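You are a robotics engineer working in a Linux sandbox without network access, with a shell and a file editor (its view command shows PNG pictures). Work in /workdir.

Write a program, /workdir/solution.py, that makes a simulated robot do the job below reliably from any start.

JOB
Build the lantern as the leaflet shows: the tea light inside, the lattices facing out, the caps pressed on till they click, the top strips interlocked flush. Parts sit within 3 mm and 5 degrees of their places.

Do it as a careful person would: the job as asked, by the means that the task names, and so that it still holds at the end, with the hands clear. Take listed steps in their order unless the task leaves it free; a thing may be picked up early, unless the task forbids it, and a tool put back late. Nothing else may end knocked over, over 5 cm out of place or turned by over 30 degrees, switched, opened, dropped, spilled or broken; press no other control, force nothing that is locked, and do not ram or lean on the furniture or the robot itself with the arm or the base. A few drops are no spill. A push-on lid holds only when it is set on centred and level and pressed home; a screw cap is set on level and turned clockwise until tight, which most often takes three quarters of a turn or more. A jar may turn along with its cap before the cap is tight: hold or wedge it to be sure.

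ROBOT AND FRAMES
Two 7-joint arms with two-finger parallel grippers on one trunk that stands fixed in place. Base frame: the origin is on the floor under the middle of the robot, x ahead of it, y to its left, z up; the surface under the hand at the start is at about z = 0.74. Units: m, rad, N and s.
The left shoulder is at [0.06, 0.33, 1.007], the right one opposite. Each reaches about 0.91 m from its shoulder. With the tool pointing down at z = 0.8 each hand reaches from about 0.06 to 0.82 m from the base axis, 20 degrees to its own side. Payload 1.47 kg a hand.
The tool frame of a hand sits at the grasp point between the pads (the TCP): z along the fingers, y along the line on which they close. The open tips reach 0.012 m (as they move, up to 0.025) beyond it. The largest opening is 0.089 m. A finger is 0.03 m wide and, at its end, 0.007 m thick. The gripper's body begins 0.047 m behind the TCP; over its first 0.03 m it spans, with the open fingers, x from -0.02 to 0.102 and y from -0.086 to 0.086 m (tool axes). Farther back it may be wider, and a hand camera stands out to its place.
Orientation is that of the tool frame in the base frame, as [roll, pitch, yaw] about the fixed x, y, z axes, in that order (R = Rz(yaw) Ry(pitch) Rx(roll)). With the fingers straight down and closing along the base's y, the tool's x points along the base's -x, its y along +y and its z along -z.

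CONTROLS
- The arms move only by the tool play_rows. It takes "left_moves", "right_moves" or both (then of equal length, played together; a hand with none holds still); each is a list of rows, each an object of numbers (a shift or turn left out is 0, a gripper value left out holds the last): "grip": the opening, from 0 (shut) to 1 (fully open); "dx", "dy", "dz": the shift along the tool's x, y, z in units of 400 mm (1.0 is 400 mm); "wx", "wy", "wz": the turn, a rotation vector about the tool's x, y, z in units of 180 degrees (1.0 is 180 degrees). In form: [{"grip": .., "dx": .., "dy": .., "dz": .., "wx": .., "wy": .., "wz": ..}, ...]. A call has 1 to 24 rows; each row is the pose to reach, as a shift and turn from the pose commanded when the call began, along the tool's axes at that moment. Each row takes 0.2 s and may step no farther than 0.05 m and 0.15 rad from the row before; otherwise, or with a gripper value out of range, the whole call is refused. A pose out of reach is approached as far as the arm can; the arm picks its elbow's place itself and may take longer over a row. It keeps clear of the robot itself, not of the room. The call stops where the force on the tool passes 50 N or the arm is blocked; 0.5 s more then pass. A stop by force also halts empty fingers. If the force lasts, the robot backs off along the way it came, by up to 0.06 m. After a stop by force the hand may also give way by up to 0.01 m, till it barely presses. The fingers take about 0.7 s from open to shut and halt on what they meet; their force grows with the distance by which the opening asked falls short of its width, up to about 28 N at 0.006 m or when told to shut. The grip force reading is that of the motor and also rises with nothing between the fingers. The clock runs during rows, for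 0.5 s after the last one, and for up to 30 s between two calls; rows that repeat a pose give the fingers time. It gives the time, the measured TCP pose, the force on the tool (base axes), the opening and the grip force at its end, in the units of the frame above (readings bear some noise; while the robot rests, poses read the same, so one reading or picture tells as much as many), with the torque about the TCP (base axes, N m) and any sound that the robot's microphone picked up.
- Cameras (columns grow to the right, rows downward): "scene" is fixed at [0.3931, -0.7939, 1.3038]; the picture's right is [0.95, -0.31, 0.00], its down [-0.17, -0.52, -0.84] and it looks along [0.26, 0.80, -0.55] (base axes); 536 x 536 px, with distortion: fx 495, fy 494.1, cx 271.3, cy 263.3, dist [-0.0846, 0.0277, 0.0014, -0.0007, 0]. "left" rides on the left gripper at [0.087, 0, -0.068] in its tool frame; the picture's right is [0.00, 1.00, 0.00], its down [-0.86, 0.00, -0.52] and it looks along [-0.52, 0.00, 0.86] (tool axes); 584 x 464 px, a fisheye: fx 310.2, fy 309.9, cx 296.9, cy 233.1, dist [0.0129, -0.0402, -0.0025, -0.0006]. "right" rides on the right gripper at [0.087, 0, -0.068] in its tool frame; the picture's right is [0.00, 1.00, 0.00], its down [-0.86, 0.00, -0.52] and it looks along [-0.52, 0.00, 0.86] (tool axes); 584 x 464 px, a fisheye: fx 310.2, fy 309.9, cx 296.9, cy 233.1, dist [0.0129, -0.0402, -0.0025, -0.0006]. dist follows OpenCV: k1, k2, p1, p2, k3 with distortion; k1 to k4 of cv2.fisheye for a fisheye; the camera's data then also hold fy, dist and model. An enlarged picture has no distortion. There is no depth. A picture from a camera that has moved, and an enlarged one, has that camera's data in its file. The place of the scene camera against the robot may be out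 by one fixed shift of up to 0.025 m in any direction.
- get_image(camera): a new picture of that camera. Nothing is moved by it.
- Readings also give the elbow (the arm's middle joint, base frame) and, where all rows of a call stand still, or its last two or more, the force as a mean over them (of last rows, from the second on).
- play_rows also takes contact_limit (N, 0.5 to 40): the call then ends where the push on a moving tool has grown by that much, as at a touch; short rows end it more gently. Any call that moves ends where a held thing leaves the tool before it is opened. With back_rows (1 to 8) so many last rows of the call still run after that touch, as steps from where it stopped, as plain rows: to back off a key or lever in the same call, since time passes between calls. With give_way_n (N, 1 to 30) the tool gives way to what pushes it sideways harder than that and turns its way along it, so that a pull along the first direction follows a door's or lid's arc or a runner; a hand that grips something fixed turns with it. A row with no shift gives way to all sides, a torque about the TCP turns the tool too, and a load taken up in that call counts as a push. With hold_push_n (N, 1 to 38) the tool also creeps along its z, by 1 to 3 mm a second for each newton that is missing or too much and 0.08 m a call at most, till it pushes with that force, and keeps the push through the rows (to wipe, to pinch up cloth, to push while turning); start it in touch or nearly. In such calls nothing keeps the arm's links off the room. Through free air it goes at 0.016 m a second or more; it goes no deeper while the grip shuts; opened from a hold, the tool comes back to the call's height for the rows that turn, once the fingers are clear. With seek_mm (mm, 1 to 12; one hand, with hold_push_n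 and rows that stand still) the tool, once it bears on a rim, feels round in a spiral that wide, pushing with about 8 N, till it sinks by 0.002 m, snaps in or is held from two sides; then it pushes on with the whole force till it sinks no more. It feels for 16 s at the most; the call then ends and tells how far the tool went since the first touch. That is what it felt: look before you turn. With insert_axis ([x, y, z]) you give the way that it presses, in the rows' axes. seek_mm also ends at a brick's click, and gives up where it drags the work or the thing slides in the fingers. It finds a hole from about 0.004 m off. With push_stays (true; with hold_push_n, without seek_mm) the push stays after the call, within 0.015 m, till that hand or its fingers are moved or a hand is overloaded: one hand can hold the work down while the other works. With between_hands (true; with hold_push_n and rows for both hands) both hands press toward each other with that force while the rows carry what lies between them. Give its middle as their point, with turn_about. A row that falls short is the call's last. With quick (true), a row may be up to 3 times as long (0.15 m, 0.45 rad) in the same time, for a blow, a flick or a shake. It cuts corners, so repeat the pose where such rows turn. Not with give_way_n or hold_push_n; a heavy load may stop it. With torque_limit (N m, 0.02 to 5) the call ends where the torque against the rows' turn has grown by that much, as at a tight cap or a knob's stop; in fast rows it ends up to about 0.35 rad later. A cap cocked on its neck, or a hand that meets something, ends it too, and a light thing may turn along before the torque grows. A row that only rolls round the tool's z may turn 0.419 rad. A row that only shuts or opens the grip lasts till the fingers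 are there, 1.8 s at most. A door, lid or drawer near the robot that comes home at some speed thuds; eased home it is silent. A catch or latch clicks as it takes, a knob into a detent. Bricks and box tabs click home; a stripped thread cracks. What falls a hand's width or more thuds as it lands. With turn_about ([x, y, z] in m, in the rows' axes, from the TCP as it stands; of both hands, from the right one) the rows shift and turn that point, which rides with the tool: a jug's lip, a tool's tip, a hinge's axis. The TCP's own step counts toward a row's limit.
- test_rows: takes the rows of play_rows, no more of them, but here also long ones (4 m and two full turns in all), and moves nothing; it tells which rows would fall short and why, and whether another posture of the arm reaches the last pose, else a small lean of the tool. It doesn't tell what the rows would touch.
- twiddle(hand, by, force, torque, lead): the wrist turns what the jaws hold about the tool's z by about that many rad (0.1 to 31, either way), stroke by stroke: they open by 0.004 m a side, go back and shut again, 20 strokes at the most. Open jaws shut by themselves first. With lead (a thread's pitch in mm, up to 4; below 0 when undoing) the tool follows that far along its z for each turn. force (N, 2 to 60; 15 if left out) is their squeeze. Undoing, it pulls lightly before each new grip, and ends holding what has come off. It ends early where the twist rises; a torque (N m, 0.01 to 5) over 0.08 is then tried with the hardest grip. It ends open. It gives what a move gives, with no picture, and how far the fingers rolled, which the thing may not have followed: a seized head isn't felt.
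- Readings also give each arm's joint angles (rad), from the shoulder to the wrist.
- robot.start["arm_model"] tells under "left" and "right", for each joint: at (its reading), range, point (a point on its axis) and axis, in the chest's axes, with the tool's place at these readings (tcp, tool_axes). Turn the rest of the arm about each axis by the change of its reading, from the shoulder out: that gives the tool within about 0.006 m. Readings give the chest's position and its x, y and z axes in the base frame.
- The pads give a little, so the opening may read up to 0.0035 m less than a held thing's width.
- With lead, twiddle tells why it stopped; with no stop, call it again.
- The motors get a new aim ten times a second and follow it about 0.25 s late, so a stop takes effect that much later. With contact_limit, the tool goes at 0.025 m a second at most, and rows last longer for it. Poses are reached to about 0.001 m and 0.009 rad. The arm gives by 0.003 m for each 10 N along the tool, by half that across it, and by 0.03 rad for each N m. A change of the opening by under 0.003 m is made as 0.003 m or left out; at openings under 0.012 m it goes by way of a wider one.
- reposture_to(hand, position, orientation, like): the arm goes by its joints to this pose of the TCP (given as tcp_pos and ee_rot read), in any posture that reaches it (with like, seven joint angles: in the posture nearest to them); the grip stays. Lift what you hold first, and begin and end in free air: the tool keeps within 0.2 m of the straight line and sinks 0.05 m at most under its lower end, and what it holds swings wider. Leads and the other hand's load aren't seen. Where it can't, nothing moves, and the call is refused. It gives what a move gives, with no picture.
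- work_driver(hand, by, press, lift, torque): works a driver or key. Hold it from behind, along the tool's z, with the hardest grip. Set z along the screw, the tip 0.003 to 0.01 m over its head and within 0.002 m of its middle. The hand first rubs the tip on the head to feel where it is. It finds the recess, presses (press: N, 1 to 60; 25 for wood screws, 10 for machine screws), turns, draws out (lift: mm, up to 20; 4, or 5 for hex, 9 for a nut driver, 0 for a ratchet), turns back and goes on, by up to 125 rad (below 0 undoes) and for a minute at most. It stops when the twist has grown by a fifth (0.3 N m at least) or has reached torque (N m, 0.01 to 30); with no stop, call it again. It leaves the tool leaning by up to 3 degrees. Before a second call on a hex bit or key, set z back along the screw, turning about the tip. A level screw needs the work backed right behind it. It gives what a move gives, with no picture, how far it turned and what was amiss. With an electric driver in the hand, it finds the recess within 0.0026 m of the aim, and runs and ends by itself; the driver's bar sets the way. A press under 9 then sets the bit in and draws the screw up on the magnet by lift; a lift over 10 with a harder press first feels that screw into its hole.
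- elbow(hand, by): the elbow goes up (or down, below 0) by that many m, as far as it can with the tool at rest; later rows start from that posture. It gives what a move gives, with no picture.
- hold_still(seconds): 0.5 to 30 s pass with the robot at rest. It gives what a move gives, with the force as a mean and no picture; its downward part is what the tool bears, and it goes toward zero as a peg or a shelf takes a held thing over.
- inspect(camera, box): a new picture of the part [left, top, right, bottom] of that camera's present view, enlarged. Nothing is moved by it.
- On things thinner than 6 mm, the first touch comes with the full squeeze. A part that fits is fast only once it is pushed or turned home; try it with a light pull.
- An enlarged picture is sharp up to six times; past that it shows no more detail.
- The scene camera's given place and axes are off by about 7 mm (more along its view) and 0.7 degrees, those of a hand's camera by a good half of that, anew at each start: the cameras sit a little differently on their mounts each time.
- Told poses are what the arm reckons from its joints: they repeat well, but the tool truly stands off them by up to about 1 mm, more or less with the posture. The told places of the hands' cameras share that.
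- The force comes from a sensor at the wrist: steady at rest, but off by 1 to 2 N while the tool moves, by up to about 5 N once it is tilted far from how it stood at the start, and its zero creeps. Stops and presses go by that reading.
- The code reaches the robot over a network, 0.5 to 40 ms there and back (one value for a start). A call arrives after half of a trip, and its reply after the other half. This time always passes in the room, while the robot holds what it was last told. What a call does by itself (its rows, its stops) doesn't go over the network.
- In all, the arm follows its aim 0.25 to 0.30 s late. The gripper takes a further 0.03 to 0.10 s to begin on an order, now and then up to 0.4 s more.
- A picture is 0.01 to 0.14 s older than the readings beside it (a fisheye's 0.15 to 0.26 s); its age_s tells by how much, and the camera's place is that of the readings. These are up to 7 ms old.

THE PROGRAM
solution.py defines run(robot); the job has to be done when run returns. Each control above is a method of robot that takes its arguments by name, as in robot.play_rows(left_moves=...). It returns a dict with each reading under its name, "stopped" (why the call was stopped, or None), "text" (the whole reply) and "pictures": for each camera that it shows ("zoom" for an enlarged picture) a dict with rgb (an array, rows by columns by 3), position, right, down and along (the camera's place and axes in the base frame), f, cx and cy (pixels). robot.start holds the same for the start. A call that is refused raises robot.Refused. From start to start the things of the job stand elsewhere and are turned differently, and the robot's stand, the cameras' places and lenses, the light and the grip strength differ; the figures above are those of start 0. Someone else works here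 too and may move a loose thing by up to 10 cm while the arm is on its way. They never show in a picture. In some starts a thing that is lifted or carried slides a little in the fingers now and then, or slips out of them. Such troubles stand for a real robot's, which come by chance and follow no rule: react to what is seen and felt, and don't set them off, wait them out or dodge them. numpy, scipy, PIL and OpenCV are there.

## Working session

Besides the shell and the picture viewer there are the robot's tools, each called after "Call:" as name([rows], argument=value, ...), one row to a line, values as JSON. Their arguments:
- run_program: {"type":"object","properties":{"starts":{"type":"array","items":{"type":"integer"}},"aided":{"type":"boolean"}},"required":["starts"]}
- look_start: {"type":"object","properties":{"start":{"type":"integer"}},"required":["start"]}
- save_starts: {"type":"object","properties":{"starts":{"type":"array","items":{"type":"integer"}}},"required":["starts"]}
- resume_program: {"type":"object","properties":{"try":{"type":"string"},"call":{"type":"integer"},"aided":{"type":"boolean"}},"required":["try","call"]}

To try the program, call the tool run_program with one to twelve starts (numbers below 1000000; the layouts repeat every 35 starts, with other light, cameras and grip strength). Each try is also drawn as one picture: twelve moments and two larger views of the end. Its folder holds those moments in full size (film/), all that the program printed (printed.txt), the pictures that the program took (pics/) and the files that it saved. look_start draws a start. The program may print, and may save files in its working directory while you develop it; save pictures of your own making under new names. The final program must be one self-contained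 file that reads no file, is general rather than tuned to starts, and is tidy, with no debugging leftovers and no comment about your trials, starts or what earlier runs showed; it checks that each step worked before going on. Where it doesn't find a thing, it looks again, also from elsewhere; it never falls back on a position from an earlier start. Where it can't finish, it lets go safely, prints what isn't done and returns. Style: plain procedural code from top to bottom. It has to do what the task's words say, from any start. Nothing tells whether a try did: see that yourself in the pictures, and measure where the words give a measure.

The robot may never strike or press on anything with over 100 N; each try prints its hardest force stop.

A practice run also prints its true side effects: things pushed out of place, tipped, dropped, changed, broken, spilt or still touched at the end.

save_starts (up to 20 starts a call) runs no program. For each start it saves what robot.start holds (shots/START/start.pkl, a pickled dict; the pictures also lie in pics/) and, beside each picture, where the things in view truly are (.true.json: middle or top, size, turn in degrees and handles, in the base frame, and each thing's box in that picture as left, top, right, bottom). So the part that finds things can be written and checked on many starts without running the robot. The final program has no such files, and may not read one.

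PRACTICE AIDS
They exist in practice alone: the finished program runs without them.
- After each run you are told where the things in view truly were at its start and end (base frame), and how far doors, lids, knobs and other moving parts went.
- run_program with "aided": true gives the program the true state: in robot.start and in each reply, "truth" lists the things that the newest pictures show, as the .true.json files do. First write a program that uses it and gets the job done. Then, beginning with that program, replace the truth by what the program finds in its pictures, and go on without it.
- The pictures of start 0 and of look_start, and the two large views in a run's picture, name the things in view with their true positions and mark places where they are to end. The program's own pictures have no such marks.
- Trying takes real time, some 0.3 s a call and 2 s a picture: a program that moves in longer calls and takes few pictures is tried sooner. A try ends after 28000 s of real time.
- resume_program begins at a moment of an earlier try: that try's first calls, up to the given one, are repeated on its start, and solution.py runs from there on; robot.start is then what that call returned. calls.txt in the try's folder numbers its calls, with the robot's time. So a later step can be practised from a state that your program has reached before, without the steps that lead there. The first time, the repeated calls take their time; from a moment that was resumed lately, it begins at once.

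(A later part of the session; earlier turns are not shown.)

```bash
cd /workdir; cat src/j_work.py
```

```text
# ---------------------------------------------------------------- picking and placing

ROUND = ("light", "cap")
SMALL = ("light", "cap", "lower strip", "upper strip")


def the_base():
    return of_kind("base")[0]


def levelled(T, like):
    """T with the height and slope of the pose like: only its shift and turn on the table are kept."""
    return pose(np.r_[T[:2, 3], like[2, 3]], turn(UP * yaw_of(T @ inverse(like))) @ like[:3, :3])


def lantern_shape(members):
    """The parts as one shape, in the base's axes."""
    forms, seats = [SHAPES[part["kind"]] for part in members], [part.get("seat", np.eye(4)) for part in members]
    whole = {"boxes": [B for form, seat in zip(forms, seats) for B in placed(seat, form["boxes"])],
             "points": np.concatenate([apply(seat, form["points"]) for form, seat in zip(forms, seats)])}
    for name in ("tangents", "normals_a", "normals_b"):
        whole[name] = np.concatenate([form[name] @ seat[:3, :3].T for form, seat in zip(forms, seats)])
    for name in ("rounding", "weights"):
        whole[name] = np.concatenate([form[name] for form in forms])
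    return whole


def move_lantern(T):
    the_base()["pose"] = T
    for part in seated():
        part["pose"] = T @ part["seat"]


def locate_lantern(picture, doubt=1):
    """Fit the base with all that is seated on it. Returns its pose as this picture shows it."""
    members = [the_base()] + seated()
    T, match = best_fit(picture, lantern_shape(members), the_base()["pose"], (2.5 * doubt ** 0.3, 2.5 * doubt ** 0.3, 1.2, 0.15, 0.15, doubt),
                        screens_for(picture, *members))
    if match < 0.6:
        the_base()["lost"] = True
        raise Trouble("the lantern is not where it was")
    move_lantern(levelled(T, pose(UP * cell["table"])))
    return T


def locate_place(picture, kind, seat):
    """Where a place in the lantern is in this picture: by the whole lantern first, then by the parts that form it."""
    T = locate_lantern(picture)
    if kind == "panel":
        members = [post for post in of_kind("post") if np.linalg.norm(post["seat"][:2, 3] - seat[:2, 3]) < 0.06]
    elif kind == "cap" or kind.endswith("strip"):
        members = [part for part in seated() if part["kind"] in ("frame", "lower strip")]
    else:
        return T @ seat
    mouth = T @ shifted(seat, UP * SINK[kind])
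    finer, match = fit_shape(picture, lantern_shape(members), T, (0.8, 0.8, 0.6, 0.15, 0.15, 0.4),
                             screens_for(picture, *members), mouth, search=False)
    trace(picture, lantern_shape(members), screens_for(picture, *members), T, finer, match, mouth)
    return (finer if match > 0.6 else T) @ seat


def locate_held(picture, hand):
    """Find how the part really sits between the fingers; if it has slid or swung there, try all along the pads."""
    part = cell["held"][hand]
    form, screens = SHAPES[part["kind"]], screens_for(picture, part)
    spread = (1.8, 0.8, 1.8, 0.4, 0.4 if part["kind"] == "panel" else 1.0, 0.4)
    pads = picture["tool"] @ pose((0, 0, tip_reach(part["thickness"]) - 0.012))
    guess = picture["tool"] @ part["gripped"]
    T, match = best_fit(picture, form, guess, spread, screens, pads)
    if match < 0.86:
        slid = [shifted(guess, -UP * slide) for slide in np.arange(0, min(0.036, 0.8 * corners(form["boxes"])[:, 2].max()), 0.005)]
        T, match = better_fit(picture, form, T, match, slid, (2.5, 0.8, 2.5, 0.6, 4, 0.5), screens, pads)
    if match < 0.55:
        part["lost"] = True
        raise Trouble("the %s does not sit in the fingers as it should" % part["kind"])
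    part.update(pose=T, grip=inverse(picture["tool"]) @ T)
    if not near(guess, T, 3 * MM, 2 * DEG):
        part["gripped"] = part["grip"]


def locate_part(picture, part, lengthwise=2.5):
    """Fit a loose part; a panel may have come to lean in its slot. Returns its pose as this picture shows it."""
    if not upright(part) and part["kind"] != "panel" or part["pose"][2, 2] < np.cos(8 * DEG):
        T, match = fit_views(part, part["pose"], [picture], True)
        trace(picture, SHAPES[part["kind"]], screens_for(picture, part), part["pose"], T, match, None)
        if match < 0.6:
            part["lost"] = True
            raise Trouble("the %s is not where it was" % part["kind"])
        part["pose"] = settled(part["kind"], T)
        return pose(T[:3, 3], part["pose"][:3, :3])
    form, screens, spin = SHAPES[part["kind"]], screens_for(picture, part), 0.01 if part["kind"] in ROUND else 1.5
    T, match = best_fit(picture, form, part["pose"], (lengthwise, 2.5, 0.7, 0.2, 0.2, spin), screens)
    resting = levelled(T, part["pose"])
    if match < 0.85 and part["kind"] == "panel":
        leaning = [part["pose"] @ pose(UP * 0.015, turn((lean * DEG, 0, 0))) @ pose(-UP * 0.015) for lean in range(-6, 7, 2)]
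        T, match = better_fit(picture, form, T, match, leaning, (1.5, 1, 0.5, 0.7, 0.2, 0.5), screens)
        resting = pose(np.r_[T[:2, 3], resting[2, 3]], T[:3, :3])
    if match < 0.6:
        part["lost"] = True
        raise Trouble("the %s is not where it was" % part["kind"])
    part["pose"] = resting
    return pose(T[:3, 3], resting[:3, :3])


def pick(hand, part, grasp):
    """Look at the part from just above it, grip it and lift it free. Returns False if it has to be planned anew."""
    is_strip = part["kind"].endswith("strip") and upright(part)
    if is_strip:  # Only a view from the side shows its notches, and tells its middle well.
        side = part["pose"][:3, 1] * np.sign(dot(part["pose"][:3, 1], cell["shoulder"][hand] - part["pose"][:3, 3]))
        picture = look(view_from(part["pose"][:3, 3], 0.2, 0.6 * side - UP, [hand]), corners(solid(part)))
        locate_part(picture, part)
        if tell_notches(part, [picture]):
            return False
    planned = part["pose"]
    travel(hand, backed_off(planned @ grasp["closing"]), grasp["width"])
    picture = look(hand, corners(solid(part)))
    goal = locate_part(picture, part, 0.3 if is_strip else 2.5) @ grasp["closing"]
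    if np.linalg.norm(planned[:3, 2] - part["pose"][:3, 2]) * size_of(part["kind"]) > 3 * MM:
        return False
    nudge(hand, backed_off(goal, 0.03) @ inverse(picture["tool"]))
    if feel(hand, 0.03 * goal[:3, 2], 5):
        short = dot(goal[:3, 3] - tool(hand)[:3, 3], goal[:3, 2])
        print("  touched", short * 1000)
        nudge(hand, pose(-goal[:3, 2] * (0.002 if short < 0.004 else BACK_OFF)))
        if short >= 0.004:
            raise Trouble("the fingers met something over the %s" % part["kind"])
    set_opening(hand, 0)
    print("  width", opening(hand), cell["reading"][hand + "_contact_force"], cell["reading"][hand + "_finger_force"],
          to_vector(inverse(goal) @ tool(hand)) * 1000)
    part.update(grip=inverse(grasp["pose"]), gripped=inverse(grasp["pose"]), thickness=grasp["thickness"],
                origin=levelled(part["pose"] @ grasp["closing"] @ inverse(grasp["pose"]), part["pose"]))
    cell["held"][hand] = part
    check_hold(hand)
    if opening(hand) > grasp["thickness"] + 3 * MM or feel(hand, UP * LIFT.get(part["kind"], 0.01), 10):
        let_go(hand)
        part["lost"] = True
        raise Trouble("the %s did not come up as it should" % part["kind"])
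    return True


def let_go(hand):
    """Open the fingers and draw them back."""
    cell["held"].pop(hand, None)
    set_opening(hand, opening(hand) + 2 * SPARE)
    nudge(hand, pose(-BACK_OFF * tool(hand)[:3, 2]))


# What has to be in the picture round a place, beside the part that is held over it.
VIEW = {"light": box(-60, 60, -60, 60, 0, 6), "post": box(-35, 35, -35, 35, -10, 0), "panel": box(-68, 68, -30, 30, 100, 150),
        "frame": box(-70, 70, -70, 70, 0, 25), "cap": box(-30, 30, -30, 30, 0, 11),
        "lower strip": box(-72, 72, -30, 30, 0, 8), "upper strip": box(-72, 72, -30, 30, 0, 8)}


def align(hand, seat, rise, tolerance, aside=(0, 0, 0)):
    """Bring the held part over its place by pictures that show both. Returns the height at which the tool seats it."""
    part = cell["held"][hand]
    for _ in range(4):
        picture = look(hand, corners(solid(part) + placed(the_base()["pose"] @ seat, [VIEW[part["kind"]]])))
        target = shifted(locate_place(picture, part["kind"], seat), UP * rise + aside)
        locate_held(picture, hand)
        if part["kind"] in ROUND:
            target = target @ level(0, 0, 0, yaw_of(inverse(target) @ part["pose"]))
        shift = target[:3, 3] - part["pose"][:3, 3]
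        crooked = np.linalg.norm(to_vector(inverse(part["pose"]) @ target)[3:]) > (1.5 if part["kind"] in ROUND else 0.6) * DEG
        print("  align", to_vector(inverse(part["pose"]) @ target) * 1000)
        floor = tool(hand)[2, 3] + shift[2] - rise
        sink = UP * min(shift[2] + 0.003, 0)
        there = np.linalg.norm(shift[:2]) < tolerance and not crooked
        nudge(hand, shifted(target @ inverse(part["pose"]) if crooked else pose(shift * ((0.7, 0.7, 1) if there else 1)), -sink))
        if sink.any() and feel(hand, sink, 3, 0.002) or there:
            break
    return floor


def lower(hand, floor, force):
    """Lower the held part to the height floor, gently at the mouth and at the bottom. Returns how far above it it stops."""
    sink = SINK[cell["held"][hand]["kind"]]
    for end, step in [(sink - 0.008, 0.002), (0.006, 0.005)] * (sink > 0.05) + [(-0.004, 0.002)]:
        way = floor + end - tool(hand)[2, 3]
        if way < 0 and feel(hand, UP * way, force, step):
            break
    return tool(hand)[2, 3] - floor


def insert(hand, seat):
    """Lower the held part into its place; where it lands on a rim, lift it, look again and try a little to one side."""
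    part = cell["held"][hand]
    kind = part["kind"]
    travel(hand, shifted(the_base()["pose"] @ seat, UP * approach_height(kind)) @ inverse(part["grip"]))
    ahead, first_grip = unit(np.cross(tool(hand)[:3, 1], UP)), None
    for x, y in ((0, 0), (0, 0), (1.3, 0), (-1.3, 0), (0, 1.2), (0, -1.2), (2.3, 0), (-2.3, 0), (3.5, 0), (-3.5, 0)):
        aside, top = (x * ahead + y * tool(hand)[:3, 1]) * MM, tool(hand)[2, 3]
        if kind == "panel":
            align(hand, seat, approach_height(kind), 0.003, aside)
            first_grip = part["grip"] if first_grip is None else first_grip
            if np.linalg.norm(to_vector(inverse(first_grip) @ part["grip"])[3:]) > 8 * DEG:
                break
            if feel(hand, UP * (SINK[kind] + HOVER / 2 - approach_height(kind)), 3, 0.002):
                print("  pin touched")
                feel(hand, UP * (top - tool(hand)[2, 3]), 8)
                continue
        floor = align(hand, seat, SINK[kind] + HOVER * (0.5 if kind == "panel" else 0.7), 0.001, aside)
        for force in (3, 6, 10) if kind.endswith("strip") else (3, 6):
            short = lower(hand, floor, force)
            print("  down", force, round(short * 1000, 1), cell["reading"][hand + "_contact_force"])
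            if short < {"cap": 0.0045, "panel": 0.005 if force == 3 else 0.03}.get(kind, 0.0025):
                return
            if short > SINK[kind] - 0.0022:
                break
        feel(hand, UP * (top - tool(hand)[2, 3]), 8)
    raise Trouble("the %s does not go into its place" % kind)


def check_seat(hand, part, seat):
    """See, with the hand drawn back, whether the part that was let go sits in its place."""
    part["pose"] = the_base()["pose"] @ seat
    picture = look(hand, corners(solid(part) + placed(part["pose"], [VIEW[part["kind"]]])))
    target = locate_place(picture, part["kind"], seat)
    T, match = best_fit(picture, SHAPES[part["kind"]], target, (0.8, 0.8, 2, 0.6, 0.6, 0.01 if part["kind"] in ROUND else 0.6),
                        screens_for(picture, part))
    error = to_vector(inverse(target) @ T)
    print("  seat", round(match, 2), error / ([MM] * 3 + [DEG] * 3))
    part["pose"] = T
    if match < 0.55:
        part["lost"] = True
    if match < 0.55 or np.linalg.norm(error[:3]) > (0.006 if part["kind"] == "cap" else 0.0035) or np.linalg.norm(error[3:]) > 4 * DEG:
        raise Trouble("the %s does not sit in its place" % part["kind"])


def on_table(points, margin):
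    """Which points lie over the table top, at least that far from its edge."""
    depth = ndimage.distance_transform_edt(np.pad(cell["area"], 1))[1:-1, 1:-1] * MAP_STEP
    cells = np.clip(np.round((points[..., :2] - MAP_CORNER) / MAP_STEP).astype(int), 0, np.array(MAP_SIZE) - 1)
    return depth[cells[..., 0], cells[..., 1]] > margin


def lantern_room(T):
    """The room that the finished lantern takes up."""
    return placed(T, [box(-74, 74, -74, 74, 0, 182)])


def free_spots(boxes, yaws, keep_clear, margin):
    """Poses on the open table for these boxes; most of them, and the first, suit both hands."""
    spots = np.array([level(x, y, cell["table"], yaw) for x in np.arange(0.3, 0.76, 0.02) for y in np.arange(-0.45, 0.7, 0.02) for yaw in yaws])
    spots = spots[on_table(corners(boxes) @ spots[:, :3, :3].transpose(0, 2, 1) + spots[:, None, :3, 3], margin / 2).all(axis=1)]
    spots = spots[gaps(spots, boxes, keep_clear) > margin]
    reach = np.max([np.linalg.norm(spots[:, :2, 3] - cell["shoulder"][hand][:2], axis=1) for hand in HANDS], axis=0)
    return spots[np.argsort(reach)[np.unique((np.arange(120) / 120) ** 2 * len(spots) // 1).astype(int)[:len(spots)]]]


def set_down(hand, spot):
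    part = cell["held"][hand]
    travel(hand, shifted(spot, UP * HOVER) @ inverse(part["grip"]))
    feel(hand, -UP * (HOVER + 0.006), 3)
    landed = levelled(part["pose"], spot)
    let_go(hand)
    part["pose"] = landed


def put_back(hand):
    """Put the held part down where it came from."""
    part = cell["held"][hand]
    rise = LIFT.get(part["kind"], 0.01)
    travel(hand, shifted(part["origin"], UP * rise) @ inverse(part["grip"]))
    feel(hand, -UP * (rise + 0.004), 4)
    let_go(hand)
    part["pose"] = part["origin"]


def plan_aside(part, rests, keep_clear=(), onward=None, choices=None):
    """How to put a part down in the open in one of the rests, so that onward(part) can take it on from there; or None."""
    kind, others = part["kind"], obstacles(part)
    rests = [shifted(resting(kind, rotation), -UP * cell["table"]) for rotation in rests]
    shape_there, yaws = placed(rests[0], SHAPES[kind]["boxes"]), np.arange(1 if kind in ROUND and rests[0][2, 2] > 0.9 else 8) * np.pi / 4
    for margin in (0.026, 0.008):
        options = []
        busy = others[1:] + placed(np.eye(4), list(keep_clear) + lantern_room(the_base()["pose"]), margin)
        for spot in free_spots(shape_there, yaws, busy, margin):
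            first = plan(part, spot @ rests, HOVER, others, choices)
            target = first and spot @ rests[first["target"]]
            then = first and (onward(dict(part, pose=target), others) if onward else dict(score=0))
            if then:
                options.append(dict(first, score=first["score"] + then["score"], spot=target))
            if len(options) == 8:
                break
        if options:
            return max(options, key=lambda option: option["score"])
    return None


def standing(kind):
    """The turns of an upright part among which the hand may choose as it puts it down."""
    count = 12 if kind in ROUND else 4 if kind in ("post", "frame") else 2
    return [turn(UP * 2 * np.pi * k / count) for k in range(count)]


def set_aside(part, chosen):
    """Move a part as plan_aside() has chosen."""
    if chosen is None:
        raise Trouble("no way to move the %s" % part["kind"])
    print("aside", part["kind"], chosen["hand"], round(chosen["grasp"]["cost"], 2), part["pose"][:2, 3], chosen["spot"][:2, 3], chosen["spot"][2, :3])
    fallen = not upright(part)
    if pick(chosen["hand"], part, chosen["grasp"]):
        set_down(chosen["hand"], chosen["spot"])
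        if fallen:
            examine(part)


def fit_next(kind):
    """Put a part of this kind into a free place: fallen ones first, as they may be in the way, then the farthest."""
    loose = [part for part in cell["parts"] if "seat" not in part and part["kind"] in (kind, OTHER_STRIP.get(kind))]
    part = max(loose, key=lambda part: (part["kind"] == kind, not lies_flat(part), not upright(part), part["pose"][0, 3]))
    if part["kind"] != kind:
        part.update(kind=kind, pose=part["pose"] @ STRIP_OVER, notches=0)
    free = free_places(kind)

    def onward(part, others=None):
        return plan(part, [the_base()["pose"] @ seat for _, seat in free], approach_height(kind), others)

    chosen = onward(part)
    if chosen is None:
        return rearrange(part, onward)
    hand, (name, seat) = chosen["hand"], free[chosen["target"]]
    print(kind, hand, round(chosen["grasp"]["cost"], 2), name)
    if pick(hand, part, chosen["grasp"]):
        snaps = cell["snaps"]
        insert(hand, seat)
        let_go(hand)
        check_seat(hand, part, seat)
        part.update(place=name, seat=seat, pose=the_base()["pose"] @ seat, clicked=cell["snaps"] > snaps)


# ---------------------------------------------------------------- work with the shut fingers

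def first_workable(options, width, others):
    """Of the options (cost, tool poses), the best that a hand gets through with room to spare: that hand and the poses, or None."""
    rated = []
    for hand, (cost, poses) in itertools.product(HANDS, options):
        comfort = ease(hand, np.r_[poses, shifted(poses, UP * BACK_OFF)]).min()
        if comfort > 0.05:
            rated.append((cost - 0.3 * min(comfort, 0.5) + 0.03 * np.linalg.norm(poses[0] - tool(hand)), hand, poses))
    for _, hand, poses in sorted(rated, key=lambda option: option[0]):
        if all(room(hand, some, width, others).min() > 0.004 for some in (poses[-1:], poses[:1], poses, shifted(poses, UP * BACK_OFF))):
            return hand, poses
    return None


def tips_on(point, yaw, lean, width=0.0):
    """The tool's pose with the lowest edge of its finger tips at the point."""
    return shifted(pinch((0, 0, 15 * np.sin(lean)), yaw, lean, width / MM)["pose"], point)


def poke_pose(points, leans, spared=()):
    """A hand and its pose for bringing the shut finger tips down to the first point and along the others; least lean first."""
    found = first_workable([(lean, np.array([tips_on(point, yaw, lean) for point in points]))
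                            for lean in leans for yaw in np.arange(24) * np.pi / 12], 0.01, obstacles(*spared))
    if found is None:
        raise Trouble("no hand gets there")
    return found[0], found[1][0]


def press_cap(cap):
    """Press a cap down on its pin with the finger tips until it clicks."""
    crown = cap["seat"] @ pose(UP * 0.019)
    hand, T = poke_pose([(the_base()["pose"] @ crown)[:3, 3]], [0.0, 0.1, 0.2], [cap])
    travel(hand, shifted(T, UP * 0.025), 0)
    expected = the_base()["pose"] @ crown
    picture = look(hand, corners(placed(cap["pose"], [box(-40, 40, -40, 40, 0, 20)])))
    seen = locate_place(picture, "cap", crown)
    nudge(hand, pose(T[:3, 3] + seen[:3, 3] - expected[:3, 3] + UP * 0.012 - picture["tool"][:3, 3]))
    floor, snaps = tool(hand)[2, 3] - 0.012, cell["snaps"]
    for push in [0.017] + [0.0035] * 12:
        feel(hand, -UP * push, 18)
        force = cell["reading"][hand + "_contact_force"][2]
        print("  press", round((tool(hand)[2, 3] - floor) * 1000, 1), force, cell["reading"].get("heard"))
        cap["clicked"] |= cell["snaps"] > snaps
        if force > (15 if cap["clicked"] else 41):
            break
    nudge(hand, pose(UP * (floor + 0.025 - cell["command"][hand][2, 3])))
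    if not cap["clicked"]:
        raise Trouble("a cap did not click")


def in_the_way(start, site):
    """The small parts that lie in the base's path or too near its new site."""
    path = [shifted(start, f * (site - start)[:3, 3]) for f in np.linspace(0, 1, 9)]
    return [part for part in cell["parts"] if part["kind"] in SMALL and "seat" not in part and (
        gaps(path, SHAPES["base"]["boxes"], solid(part)).min() < (0.012 if np.any(site != start) else 0)
        or part["kind"] != "light" and gaps([site], placed(np.eye(4), SHAPES["base"]["boxes"], 0.02), solid(part))[0] < 0.02)]


def choose_site():
    """Where the base is best put so that the hands reach all round it; it stays if that is good enough."""
    start = the_base()["pose"]
    firm = cell["fixtures"] + [B for part in cell["parts"] if part["kind"] not in SMALL + ("base",) for B in solid(part)]
    needed = min(0.012, gaps([start], SHAPES["base"]["boxes"], firm)[0] - 0.001)
    shifts = np.array([(x, y, 0) for x in range(-32, 11) for y in range(-10, 11)]) * 0.01
    sites = shifted(np.broadcast_to(start, (len(shifts), 4, 4)), shifts)
    left, right = (np.linalg.norm(sites[:, :2, 3] - cell["shoulder"][hand][:2], axis=1) for hand in HANDS)
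    length = np.linalg.norm(shifts, axis=1)
    costs = 40 * np.maximum(left - 0.565, 0) + np.clip((right - 0.64) / 0.08, 0, 1) + length + 0.25 * (length > 0)
    costs += 10 * ~on_table(corners(solid(the_base())) + shifts[:, None], 0.015).all(axis=1) * (length > 0)
    best, best_cost = start, np.inf
    for k in np.argsort(costs):
        if costs[k] >= best_cost:
            break
        clear = gaps([shifted(start, f * shifts[k]) for f in np.linspace(0, 1, 9)], SHAPES["base"]["boxes"], firm)
        if clear.min() > needed and (clear[-1] > 0.018 or length[k] == 0):
            cost = costs[k] + 0.25 * len(in_the_way(start, sites[k]))
            if cost < best_cost:
                best, best_cost = sites[k], cost
    return best


def set_base():
    """Clear the ground round the base and slide it within easy reach, by the finger tips in its recess."""
    base, site = the_base(), choose_site()
    shift = (site - base["pose"])[:3, 3]
    print("site", base["pose"][:2, 3], site[:2, 3])
    passage = [B for f in np.linspace(0, 1, 5) for B in lantern_room(shifted(base["pose"], f * shift))]
    for part in in_the_way(base["pose"], site):
        set_aside(part, plan_aside(part, standing(part["kind"]), passage))
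    for part in cell["parts"]:
        gone = [other for other in cell["parts"] if other["kind"] not in SMALL and part["kind"] != "light"]
        if (part["kind"] in SMALL and not plan(part, [part["pose"]], HOVER, obstacles(part, base, *gone) + lantern_room(site))
                and plan(part, [part["pose"]], HOVER)):
            set_aside(part, plan_aside(part, standing(part["kind"]), passage))
    if not shift.any():
        return
    recess = base["pose"][:3, 3] + UP * 0.016
    hand, T = poke_pose([recess + f * shift for f in np.linspace(0, 1, 5)], [0.0, 0.15, 0.3, 0.45], [base])
    travel(hand, shifted(T, UP * BACK_OFF), 0)
    picture = look(hand, corners(solid(base)))
    seen = locate_lantern(picture)[:3, 3] + UP * 0.016
    nudge(hand, pose(T[:3, 3] + seen - recess + UP * 0.015 - picture["tool"][:3, 3]))
    floor = tool(hand)[2, 3] - 0.015
    feel(hand, -UP * 0.02, 3)
    print("  recess", hand, round((tool(hand)[2, 3] - floor) * 1000, 1), T[:3, 2])
    if tool(hand)[2, 3] - floor < 0.0035:
        nudge(hand, pose(UP * 0.001))
        start = tool(hand)[:3, 3]
        shift = (site - base["pose"])[:3, 3]
        blocked = feel(hand, shift + 0.004 * unit(shift), 12)
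        print("  dragged", blocked, cell["reading"][hand + "_contact_force"])
        feel(hand, -0.003 * unit(shift), 5)
        move_lantern(shifted(base["pose"], (tool(hand)[:3, 3] - start) * (1, 1, 0)))
    nudge(hand, pose(UP * BACK_OFF))
    locate_lantern(look(hand, corners(placed(np.eye(4), solid(base), 0.01))), 5)
    if np.linalg.norm(base["pose"][:2, 3] - site[:2, 3]) > 0.02:
        raise Trouble("the base did not come along")
```

```bash
cd /workdir; cat src/k_lost.py; 
```

```text
# ---------------------------------------------------------------- finding a part that has gone astray

COLOUR_LOW, COLOUR_STEP, COLOUR_BINS = np.array([-0.3, -1.0, -2.4]), np.array([0.04, 0.04, 0.2]), (40, 40, 20)
VOXEL = 4 * MM
OTHER_STRIP = {"lower strip": "upper strip", "upper strip": "lower strip"}
STRIP_OVER = pose(UP * 16 * MM, turn((np.pi, 0, 0)))


def sight_lines(picture):
    """The directions in which every second pixel looks."""
    rows, columns = np.indices(picture["rgb"].shape[:2])[:, ::2, ::2]
    offsets = np.dstack([columns - picture["cx"], rows - picture["cy"]])
    angles = np.linspace(0, 1.2, 200)
    radii = pixels(picture, np.c_[np.sin(angles), 0 * angles, np.cos(angles)])[:, 0] - picture["cx"]
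    angle = np.interp(np.linalg.norm(offsets, axis=2), radii, angles)
    return np.dstack([unit(offsets) * np.sin(angle)[..., None], np.cos(angle)]) @ picture["camera"][:3, :3].T


def expected_view(picture):
    """What every second pixel should show, by all that is known: its distance, and a mask for each name of a thing."""
    eye, rays = picture["camera"][:3, 3], sight_lines(picture)
    depth = (cell["table"] - eye[2]) / np.minimum(rays[..., 2], -0.01)
    labels = on_table(eye + depth[..., None] * rays, 0).astype(int)
    things = [(k, [B]) for k, B in enumerate(cell["fixtures"])] + [("hand", placed(np.eye(4), picture["screens"], 0.004))]
    things += [(part["kind"].split()[-1], solid(part)) for part in cell["parts"] if not part.get("lost")]
    names = ["beyond", "table"] + list({name: None for name, _ in things})
    for name, boxes in things:
        for T, half in boxes:
            way = T[:3, 3] - eye
            cone = rays @ way > np.sqrt(way @ way - half @ half) if way @ way > half @ half else np.ones_like(depth, bool)
            hits = ray_hits(eye, rays[cone], T, half)
            labels[cone] = np.where(hits < depth[cone], names.index(name), labels[cone])
            depth[cone] = np.minimum(hits, depth[cone])
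    return depth, {name: labels == k for k, name in enumerate(names) if name != "hand"}


def colour_bins(picture):
    bins = np.clip((tints(picture)[::2, ::2, [0, 2, 3]] - COLOUR_LOW) / COLOUR_STEP, 0, np.array(COLOUR_BINS) - 1)
    return np.ravel_multi_index(np.moveaxis(bins.astype(int), -1, 0), COLOUR_BINS)


def learn_colours(pictures):
    """For each name of a thing, how common each colour is on it."""
    counts = {}
    for picture in pictures:
        bins = colour_bins(picture)
        for name, mask in expected_view(picture)[1].items():
            counts[name] = counts.get(name, 0) + np.bincount(bins[ndimage.binary_erosion(mask)], minlength=np.prod(COLOUR_BINS))
    return {name: ndimage.gaussian_filter(count.reshape(COLOUR_BINS) / max(count.sum(), 1), (0.8, 0.8, 1.6)).ravel()
            for name, count in counts.items()}


def evidence(kind, pictures, points):
    """For points in space, from 1 if all pictures show this kind's colours there in place of the expected ones, to -1."""
    own = cell["colours"][kind.split()[-1]] + 5e-5
    total, count = np.zeros(points.shape[:-1]), np.zeros(points.shape[:-1])
    for picture in pictures:
        (depth, masks), bins = expected_view(picture), colour_bins(picture)
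        votes, counted = np.zeros(depth.shape), np.zeros(depth.shape)
        for name, mask in masks.items():
            vote = np.clip(np.log(own[bins] / (cell["colours"][name][bins] + 2e-5)) / 2.5, -1, 1)
            inner = ndimage.binary_erosion(mask, iterations=2)
            votes += np.where(inner, vote, np.minimum(vote, 0.2)) * mask
            counted += mask * (0.3 if name == "beyond" else 1.0)
        local = apply(inverse(picture["camera"]), points)
        uv = pixels(picture, local)
        shown = inside(picture, uv) & (local[..., 2] > 0.45 * np.linalg.norm(local, axis=-1))
        column, row = np.round(uv[shown] / 2).astype(int).T
        distance = np.linalg.norm(local[shown], axis=1)
        weight = counted[row, column] * (distance < depth[row, column]) * (0.3 / distance) ** 2
        total[shown] += weight * votes[row, column] * np.where(votes[row, column] < 0, 2, 1)
        count[shown] += weight
    return np.maximum((total - 0.2) / (count + 0.5), -1)


def grid(low, high, step):
    return np.stack(np.meshgrid(*(np.arange(a, b, step) for a, b in zip(low, high)), indexing="ij"), axis=-1)


def middle_of(kind):
    points = corners(SHAPES[kind]["boxes"])
    return (points.min(axis=0) + points.max(axis=0)) / 2


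def size_of(kind):
    """How far a part reaches from its middle."""
    return np.linalg.norm(corners(SHAPES[kind]["boxes"]) - middle_of(kind), axis=1).max()


def body_points(kind, count=120):
    """Points spread through a part's solid, about its middle."""
    boxes, random = SHAPES[kind]["boxes"], np.random.default_rng(0)
    volumes = np.array([half.prod() for _, half in boxes])
    chosen = random.choice(len(boxes), count, p=volumes / volumes.sum())
    return np.array([apply(boxes[k][0], boxes[k][1] * np.sin(random.uniform(-2, 2, 3))) for k in chosen]) - middle_of(kind)


def likely_spots(part, pictures):
    """The middles of the lumps of this part's colours that nothing accounts for, the likeliest first."""
    ground = map_points(cell["table"])[cell["area"]]
    points = grid(ground.min(axis=0) + UP * 0.003, ground.max(axis=0) + UP * 0.21, 1.5 * VOXEL)
    signs = evidence(part["kind"], pictures, points) * on_table(points, 0)
    labels, count = ndimage.label(signs > 0.25, np.ones((3, 3, 3)))
    index = np.arange(count) + 1
    spots = points[0, 0, 0] + 1.5 * VOXEL * np.reshape(ndimage.center_of_mass(signs, labels, index), (-1, 3))
    worth = np.sqrt(ndimage.sum(signs - 0.2, labels, index)) / (0.3 + np.linalg.norm(spots[:, :2] - part["pose"][:2, 3], axis=1))
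    print("  spots", spots[np.argsort(-worth)[:3]].round(3).tolist(), np.sort(worth)[::-1][:3])
    return spots[np.argsort(-worth)]


def likely_poses(kind, pictures, spot):
    """Poses near the spot at which a part fills what the pictures show there; they all differ, and the best come first."""
    body, random = body_points(kind), np.random.default_rng(0)
    size = size_of(kind)
    step = min(VOXEL, size / 10)
    points = grid(spot - 1.5 * size - 0.02, spot + 1.5 * size + 0.02, step)
    signs = np.where(points[..., 2] < cell["table"], -1, evidence(kind, pictures, points))

    def filling(middles, turns):
        at = (middles[:, None] + body @ turns.transpose(0, 2, 1) - points[0, 0, 0]) / step
        return ndimage.map_coordinates(signs, np.moveaxis(at, -1, 0), order=1, cval=-1).mean(axis=1)

    chance = np.maximum(ndimage.gaussian_filter(signs, 1).ravel(), 0) ** 2 + 1e-9
    middles = random.choice(points.reshape(-1, 3), 6000, p=chance / chance.sum())
    turns = Rotation.from_quat(random.normal(size=(6000, 4))).as_matrix()
    scores = filling(middles, turns)
    for count, scale in ((1500, 0.25), (600, 0.15), (400, 0.08), (300, 0.04)):
        best = np.argsort(-scores)[:count]
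        middles, turns, scores = middles[best], turns[best], scores[best]
        for _ in range(15):
            moved = middles + 0.6 * scale * size * random.normal(size=(count, 3))
            turned = turn(scale * random.normal(size=(count, 3))) @ turns
            new = filling(moved, turned)
            better = new > scores
            middles[better], turns[better], scores[better] = moved[better], turned[better], new[better]
    poses = []
    for k in np.argsort(-scores):
        T = pose(middles[k] - turns[k] @ middle_of(kind), turns[k])
        if scores[k] > scores.max() - 0.4 * max(scores.max(), 0.3) and all(np.linalg.norm(T[:3, 2] - other[:3, 2]) > 0.35 for other in poses):
            poses.append(T)
    print("  filling", scores.max().round(2), len(poses))
    return poses[:40]


def turned_over(kind, T):
    """Poses that fill nearly the same room as T."""
    quarters = {"post": [(0, 0, 1), (2, 0, 0)], "panel": [(0, 1, 0)], "frame": [(2, 0, 0)]}.get(kind, [(2, 0, 0)])
    quarters += [(1, 0, 0), (-1, 0, 0)] * kind.endswith("strip")
    return [T @ pose(middle_of(kind), turn(np.array(quarter) * np.pi / 2)) @ pose(-middle_of(kind)) for quarter in quarters]


def fit_views(part, guess, pictures, search):
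    """Fit a part that may lie in any way to several pictures in turn. Returns its pose and mean match."""
    kind, T, matches = part["kind"], guess, []
    swing = np.clip(0.12 / size_of(kind), 2, 8)
    spread = np.array([2, 2, 2, swing, swing, 0.01 if kind in ROUND else swing])
    for scale, picture in itertools.product((1, 0.4), pictures):
        T, match = fit_shape(picture, SHAPES[kind], T, scale * spread, screens_for(picture, part), T @ pose(middle_of(kind)), search and scale == 1)
        matches.append(match)
    return T, np.mean(sorted(matches[len(pictures):])[-3:])


def best_pose(part, guesses, pictures):
    """The pose that matches the pictures best, from among the guesses and their look-alikes; with its match."""
    fits = sorted((fit_views(part, T, pictures, False) for T in guesses), key=lambda fit: -fit[1])
    fits = sorted(fits + [fit_views(part, T, pictures, True) for T in [T for T, _ in fits[:4]] + guesses[:2]], key=lambda fit: -fit[1])
    fits += [fit_views(part, T, pictures, True) for T in turned_over(part["kind"], fits[0][0])]
    print("  fits", np.array([m for _, m in fits[:8] + fits[-3:]]))
    return max(fits, key=lambda fit: fit[1])


def resting(kind, rotation, at=(0, 0)):
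    """The pose of a part that rests on the table, turned like that, with its middle over that place."""
    lowest = (corners(SHAPES[kind]["boxes"]) @ rotation[2]).min()
    return pose(np.r_[at - (rotation @ middle_of(kind))[:2], cell["table"] - lowest], rotation)


def settled(kind, T):
    """T, made exact if the part lies squarely on the table."""
    ups = np.r_[np.eye(3), -np.eye(3), [unit(T[2, :3] * (1, 1, 0))] * (kind in ROUND) or np.zeros((0, 3))]
    up = T[:3, :3] @ ups[np.argmax(ups @ T[2, :3])]
    exact = resting(kind, turn(np.cross(up, UP)) @ T[:3, :3], apply(T, middle_of(kind))[:2])
    points = corners(SHAPES[kind]["boxes"])
    return exact if np.linalg.norm(apply(exact, points) - apply(T, points), axis=1).max() < 2.7 * MM else T


def upright(part):
    return part["pose"][2, 2] > np.cos(0.3 * DEG)


def examine(part, surveyed=()):
    """Look from all sides at where the part should be, and find how it lies there. Returns whether it is there."""
    kind, close = part["kind"], []
    spot = apply(part["pose"], middle_of(kind))
    part["lost"] = False
    try:
        for way in np.arange(4) * np.pi / 2 + cell["surveys"]:
            hand = view_from(spot, 0.2 + 0.6 * size_of(kind), (0.6 * np.cos(way), 0.6 * np.sin(way), -1))
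            close.append(look(hand, corners([(pose(spot), np.array([1, 1, 0.3]) * (size_of(kind) + 0.035))])))
    finally:
        part["lost"] = True
    T, match = best_pose(part, likely_poses(kind, close + list(surveyed), spot), close)
    for picture in close:
        trace(picture, SHAPES[kind], screens_for(picture, part), T, T, match, None)
    if match < 0.7:
        return False
    if kind == "panel" and T[2, 2] < 0:
        T = T @ pose(2 * middle_of(kind), turn((0, np.pi, 0)))
    if kind.endswith("strip") and T[2, 2] < -0.5:
        part["kind"], T = OTHER_STRIP[kind], T @ STRIP_OVER
    part.pop("notches", None)
    part.update(lost=False, pose=settled(kind, T))
    if kind == "post":
        tell_grooves(part, close)
    if kind == "panel":
        tell_lattice(part, showing(part, surveyed) or close)
    print("found", part["kind"], round(match, 2), apply(part["pose"], middle_of(kind)).round(4).tolist(), part["pose"][2, :3], part["pose"] is T)
    return True


def ground_cells(boxes, margin):
    """The map's cells under the boxes."""
    cells = np.zeros(MAP_SIZE, np.uint8)
    for B in boxes:
        at = np.round((corners(placed(np.eye(4), [B], margin))[:, :2] - MAP_CORNER) / MAP_STEP).astype(np.int32)
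        cv2.fillConvexPoly(cells, cv2.convexHull(at[:, ::-1].copy()), 1)
    return cells > 0


def find_lantern(pictures):
    """Find the base anew by its footprint."""
    base, occupied = the_base(), occupancy(pictures, cell["table"] + 7 * MM) * cell["area"]
    loose = [B for part in cell["parts"] if not part.get("lost") and "seat" not in part for B in solid(part)]
    occupied[ground_cells(cell["fixtures"] + loose, 4 * MM) & (occupied > -0.5)] = 0
    T = take_footprint(occupied, "base", 0.55)
    if T is None:
        raise Trouble("the base is not to be found")
    turned = yaw_of(inverse(base["pose"]) @ T)
    move_lantern(T @ level(0, 0, 0, wrap(turned, np.pi / 2) - turned))
    base["lost"] = False


def find_again():
    """Survey the table anew for the parts that are not where they were."""
    pictures = survey()
    for part in cell["parts"]:
        points = apply(part["pose"], body_points(part["kind"]) + middle_of(part["kind"]))[None]
        bare = np.array([from_above(picture, tints(picture)[..., 1], points, -1)[0] for picture in pictures]) > 0.03
        if "seat" not in part and (bare.sum(axis=0) >= 2).mean() > 0.4:
            part["lost"] = True
    if the_base().get("lost"):
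        find_lantern(pictures)
    for part in [part for part in cell["parts"] if part.get("lost")]:
        for spot in likely_spots(part, pictures)[:2]:
            part["pose"] = likely_poses(part["kind"], pictures, spot)[0]
            if examine(part, pictures):
                break
        else:
            raise Trouble("the %s is not to be found" % part["kind"])
```

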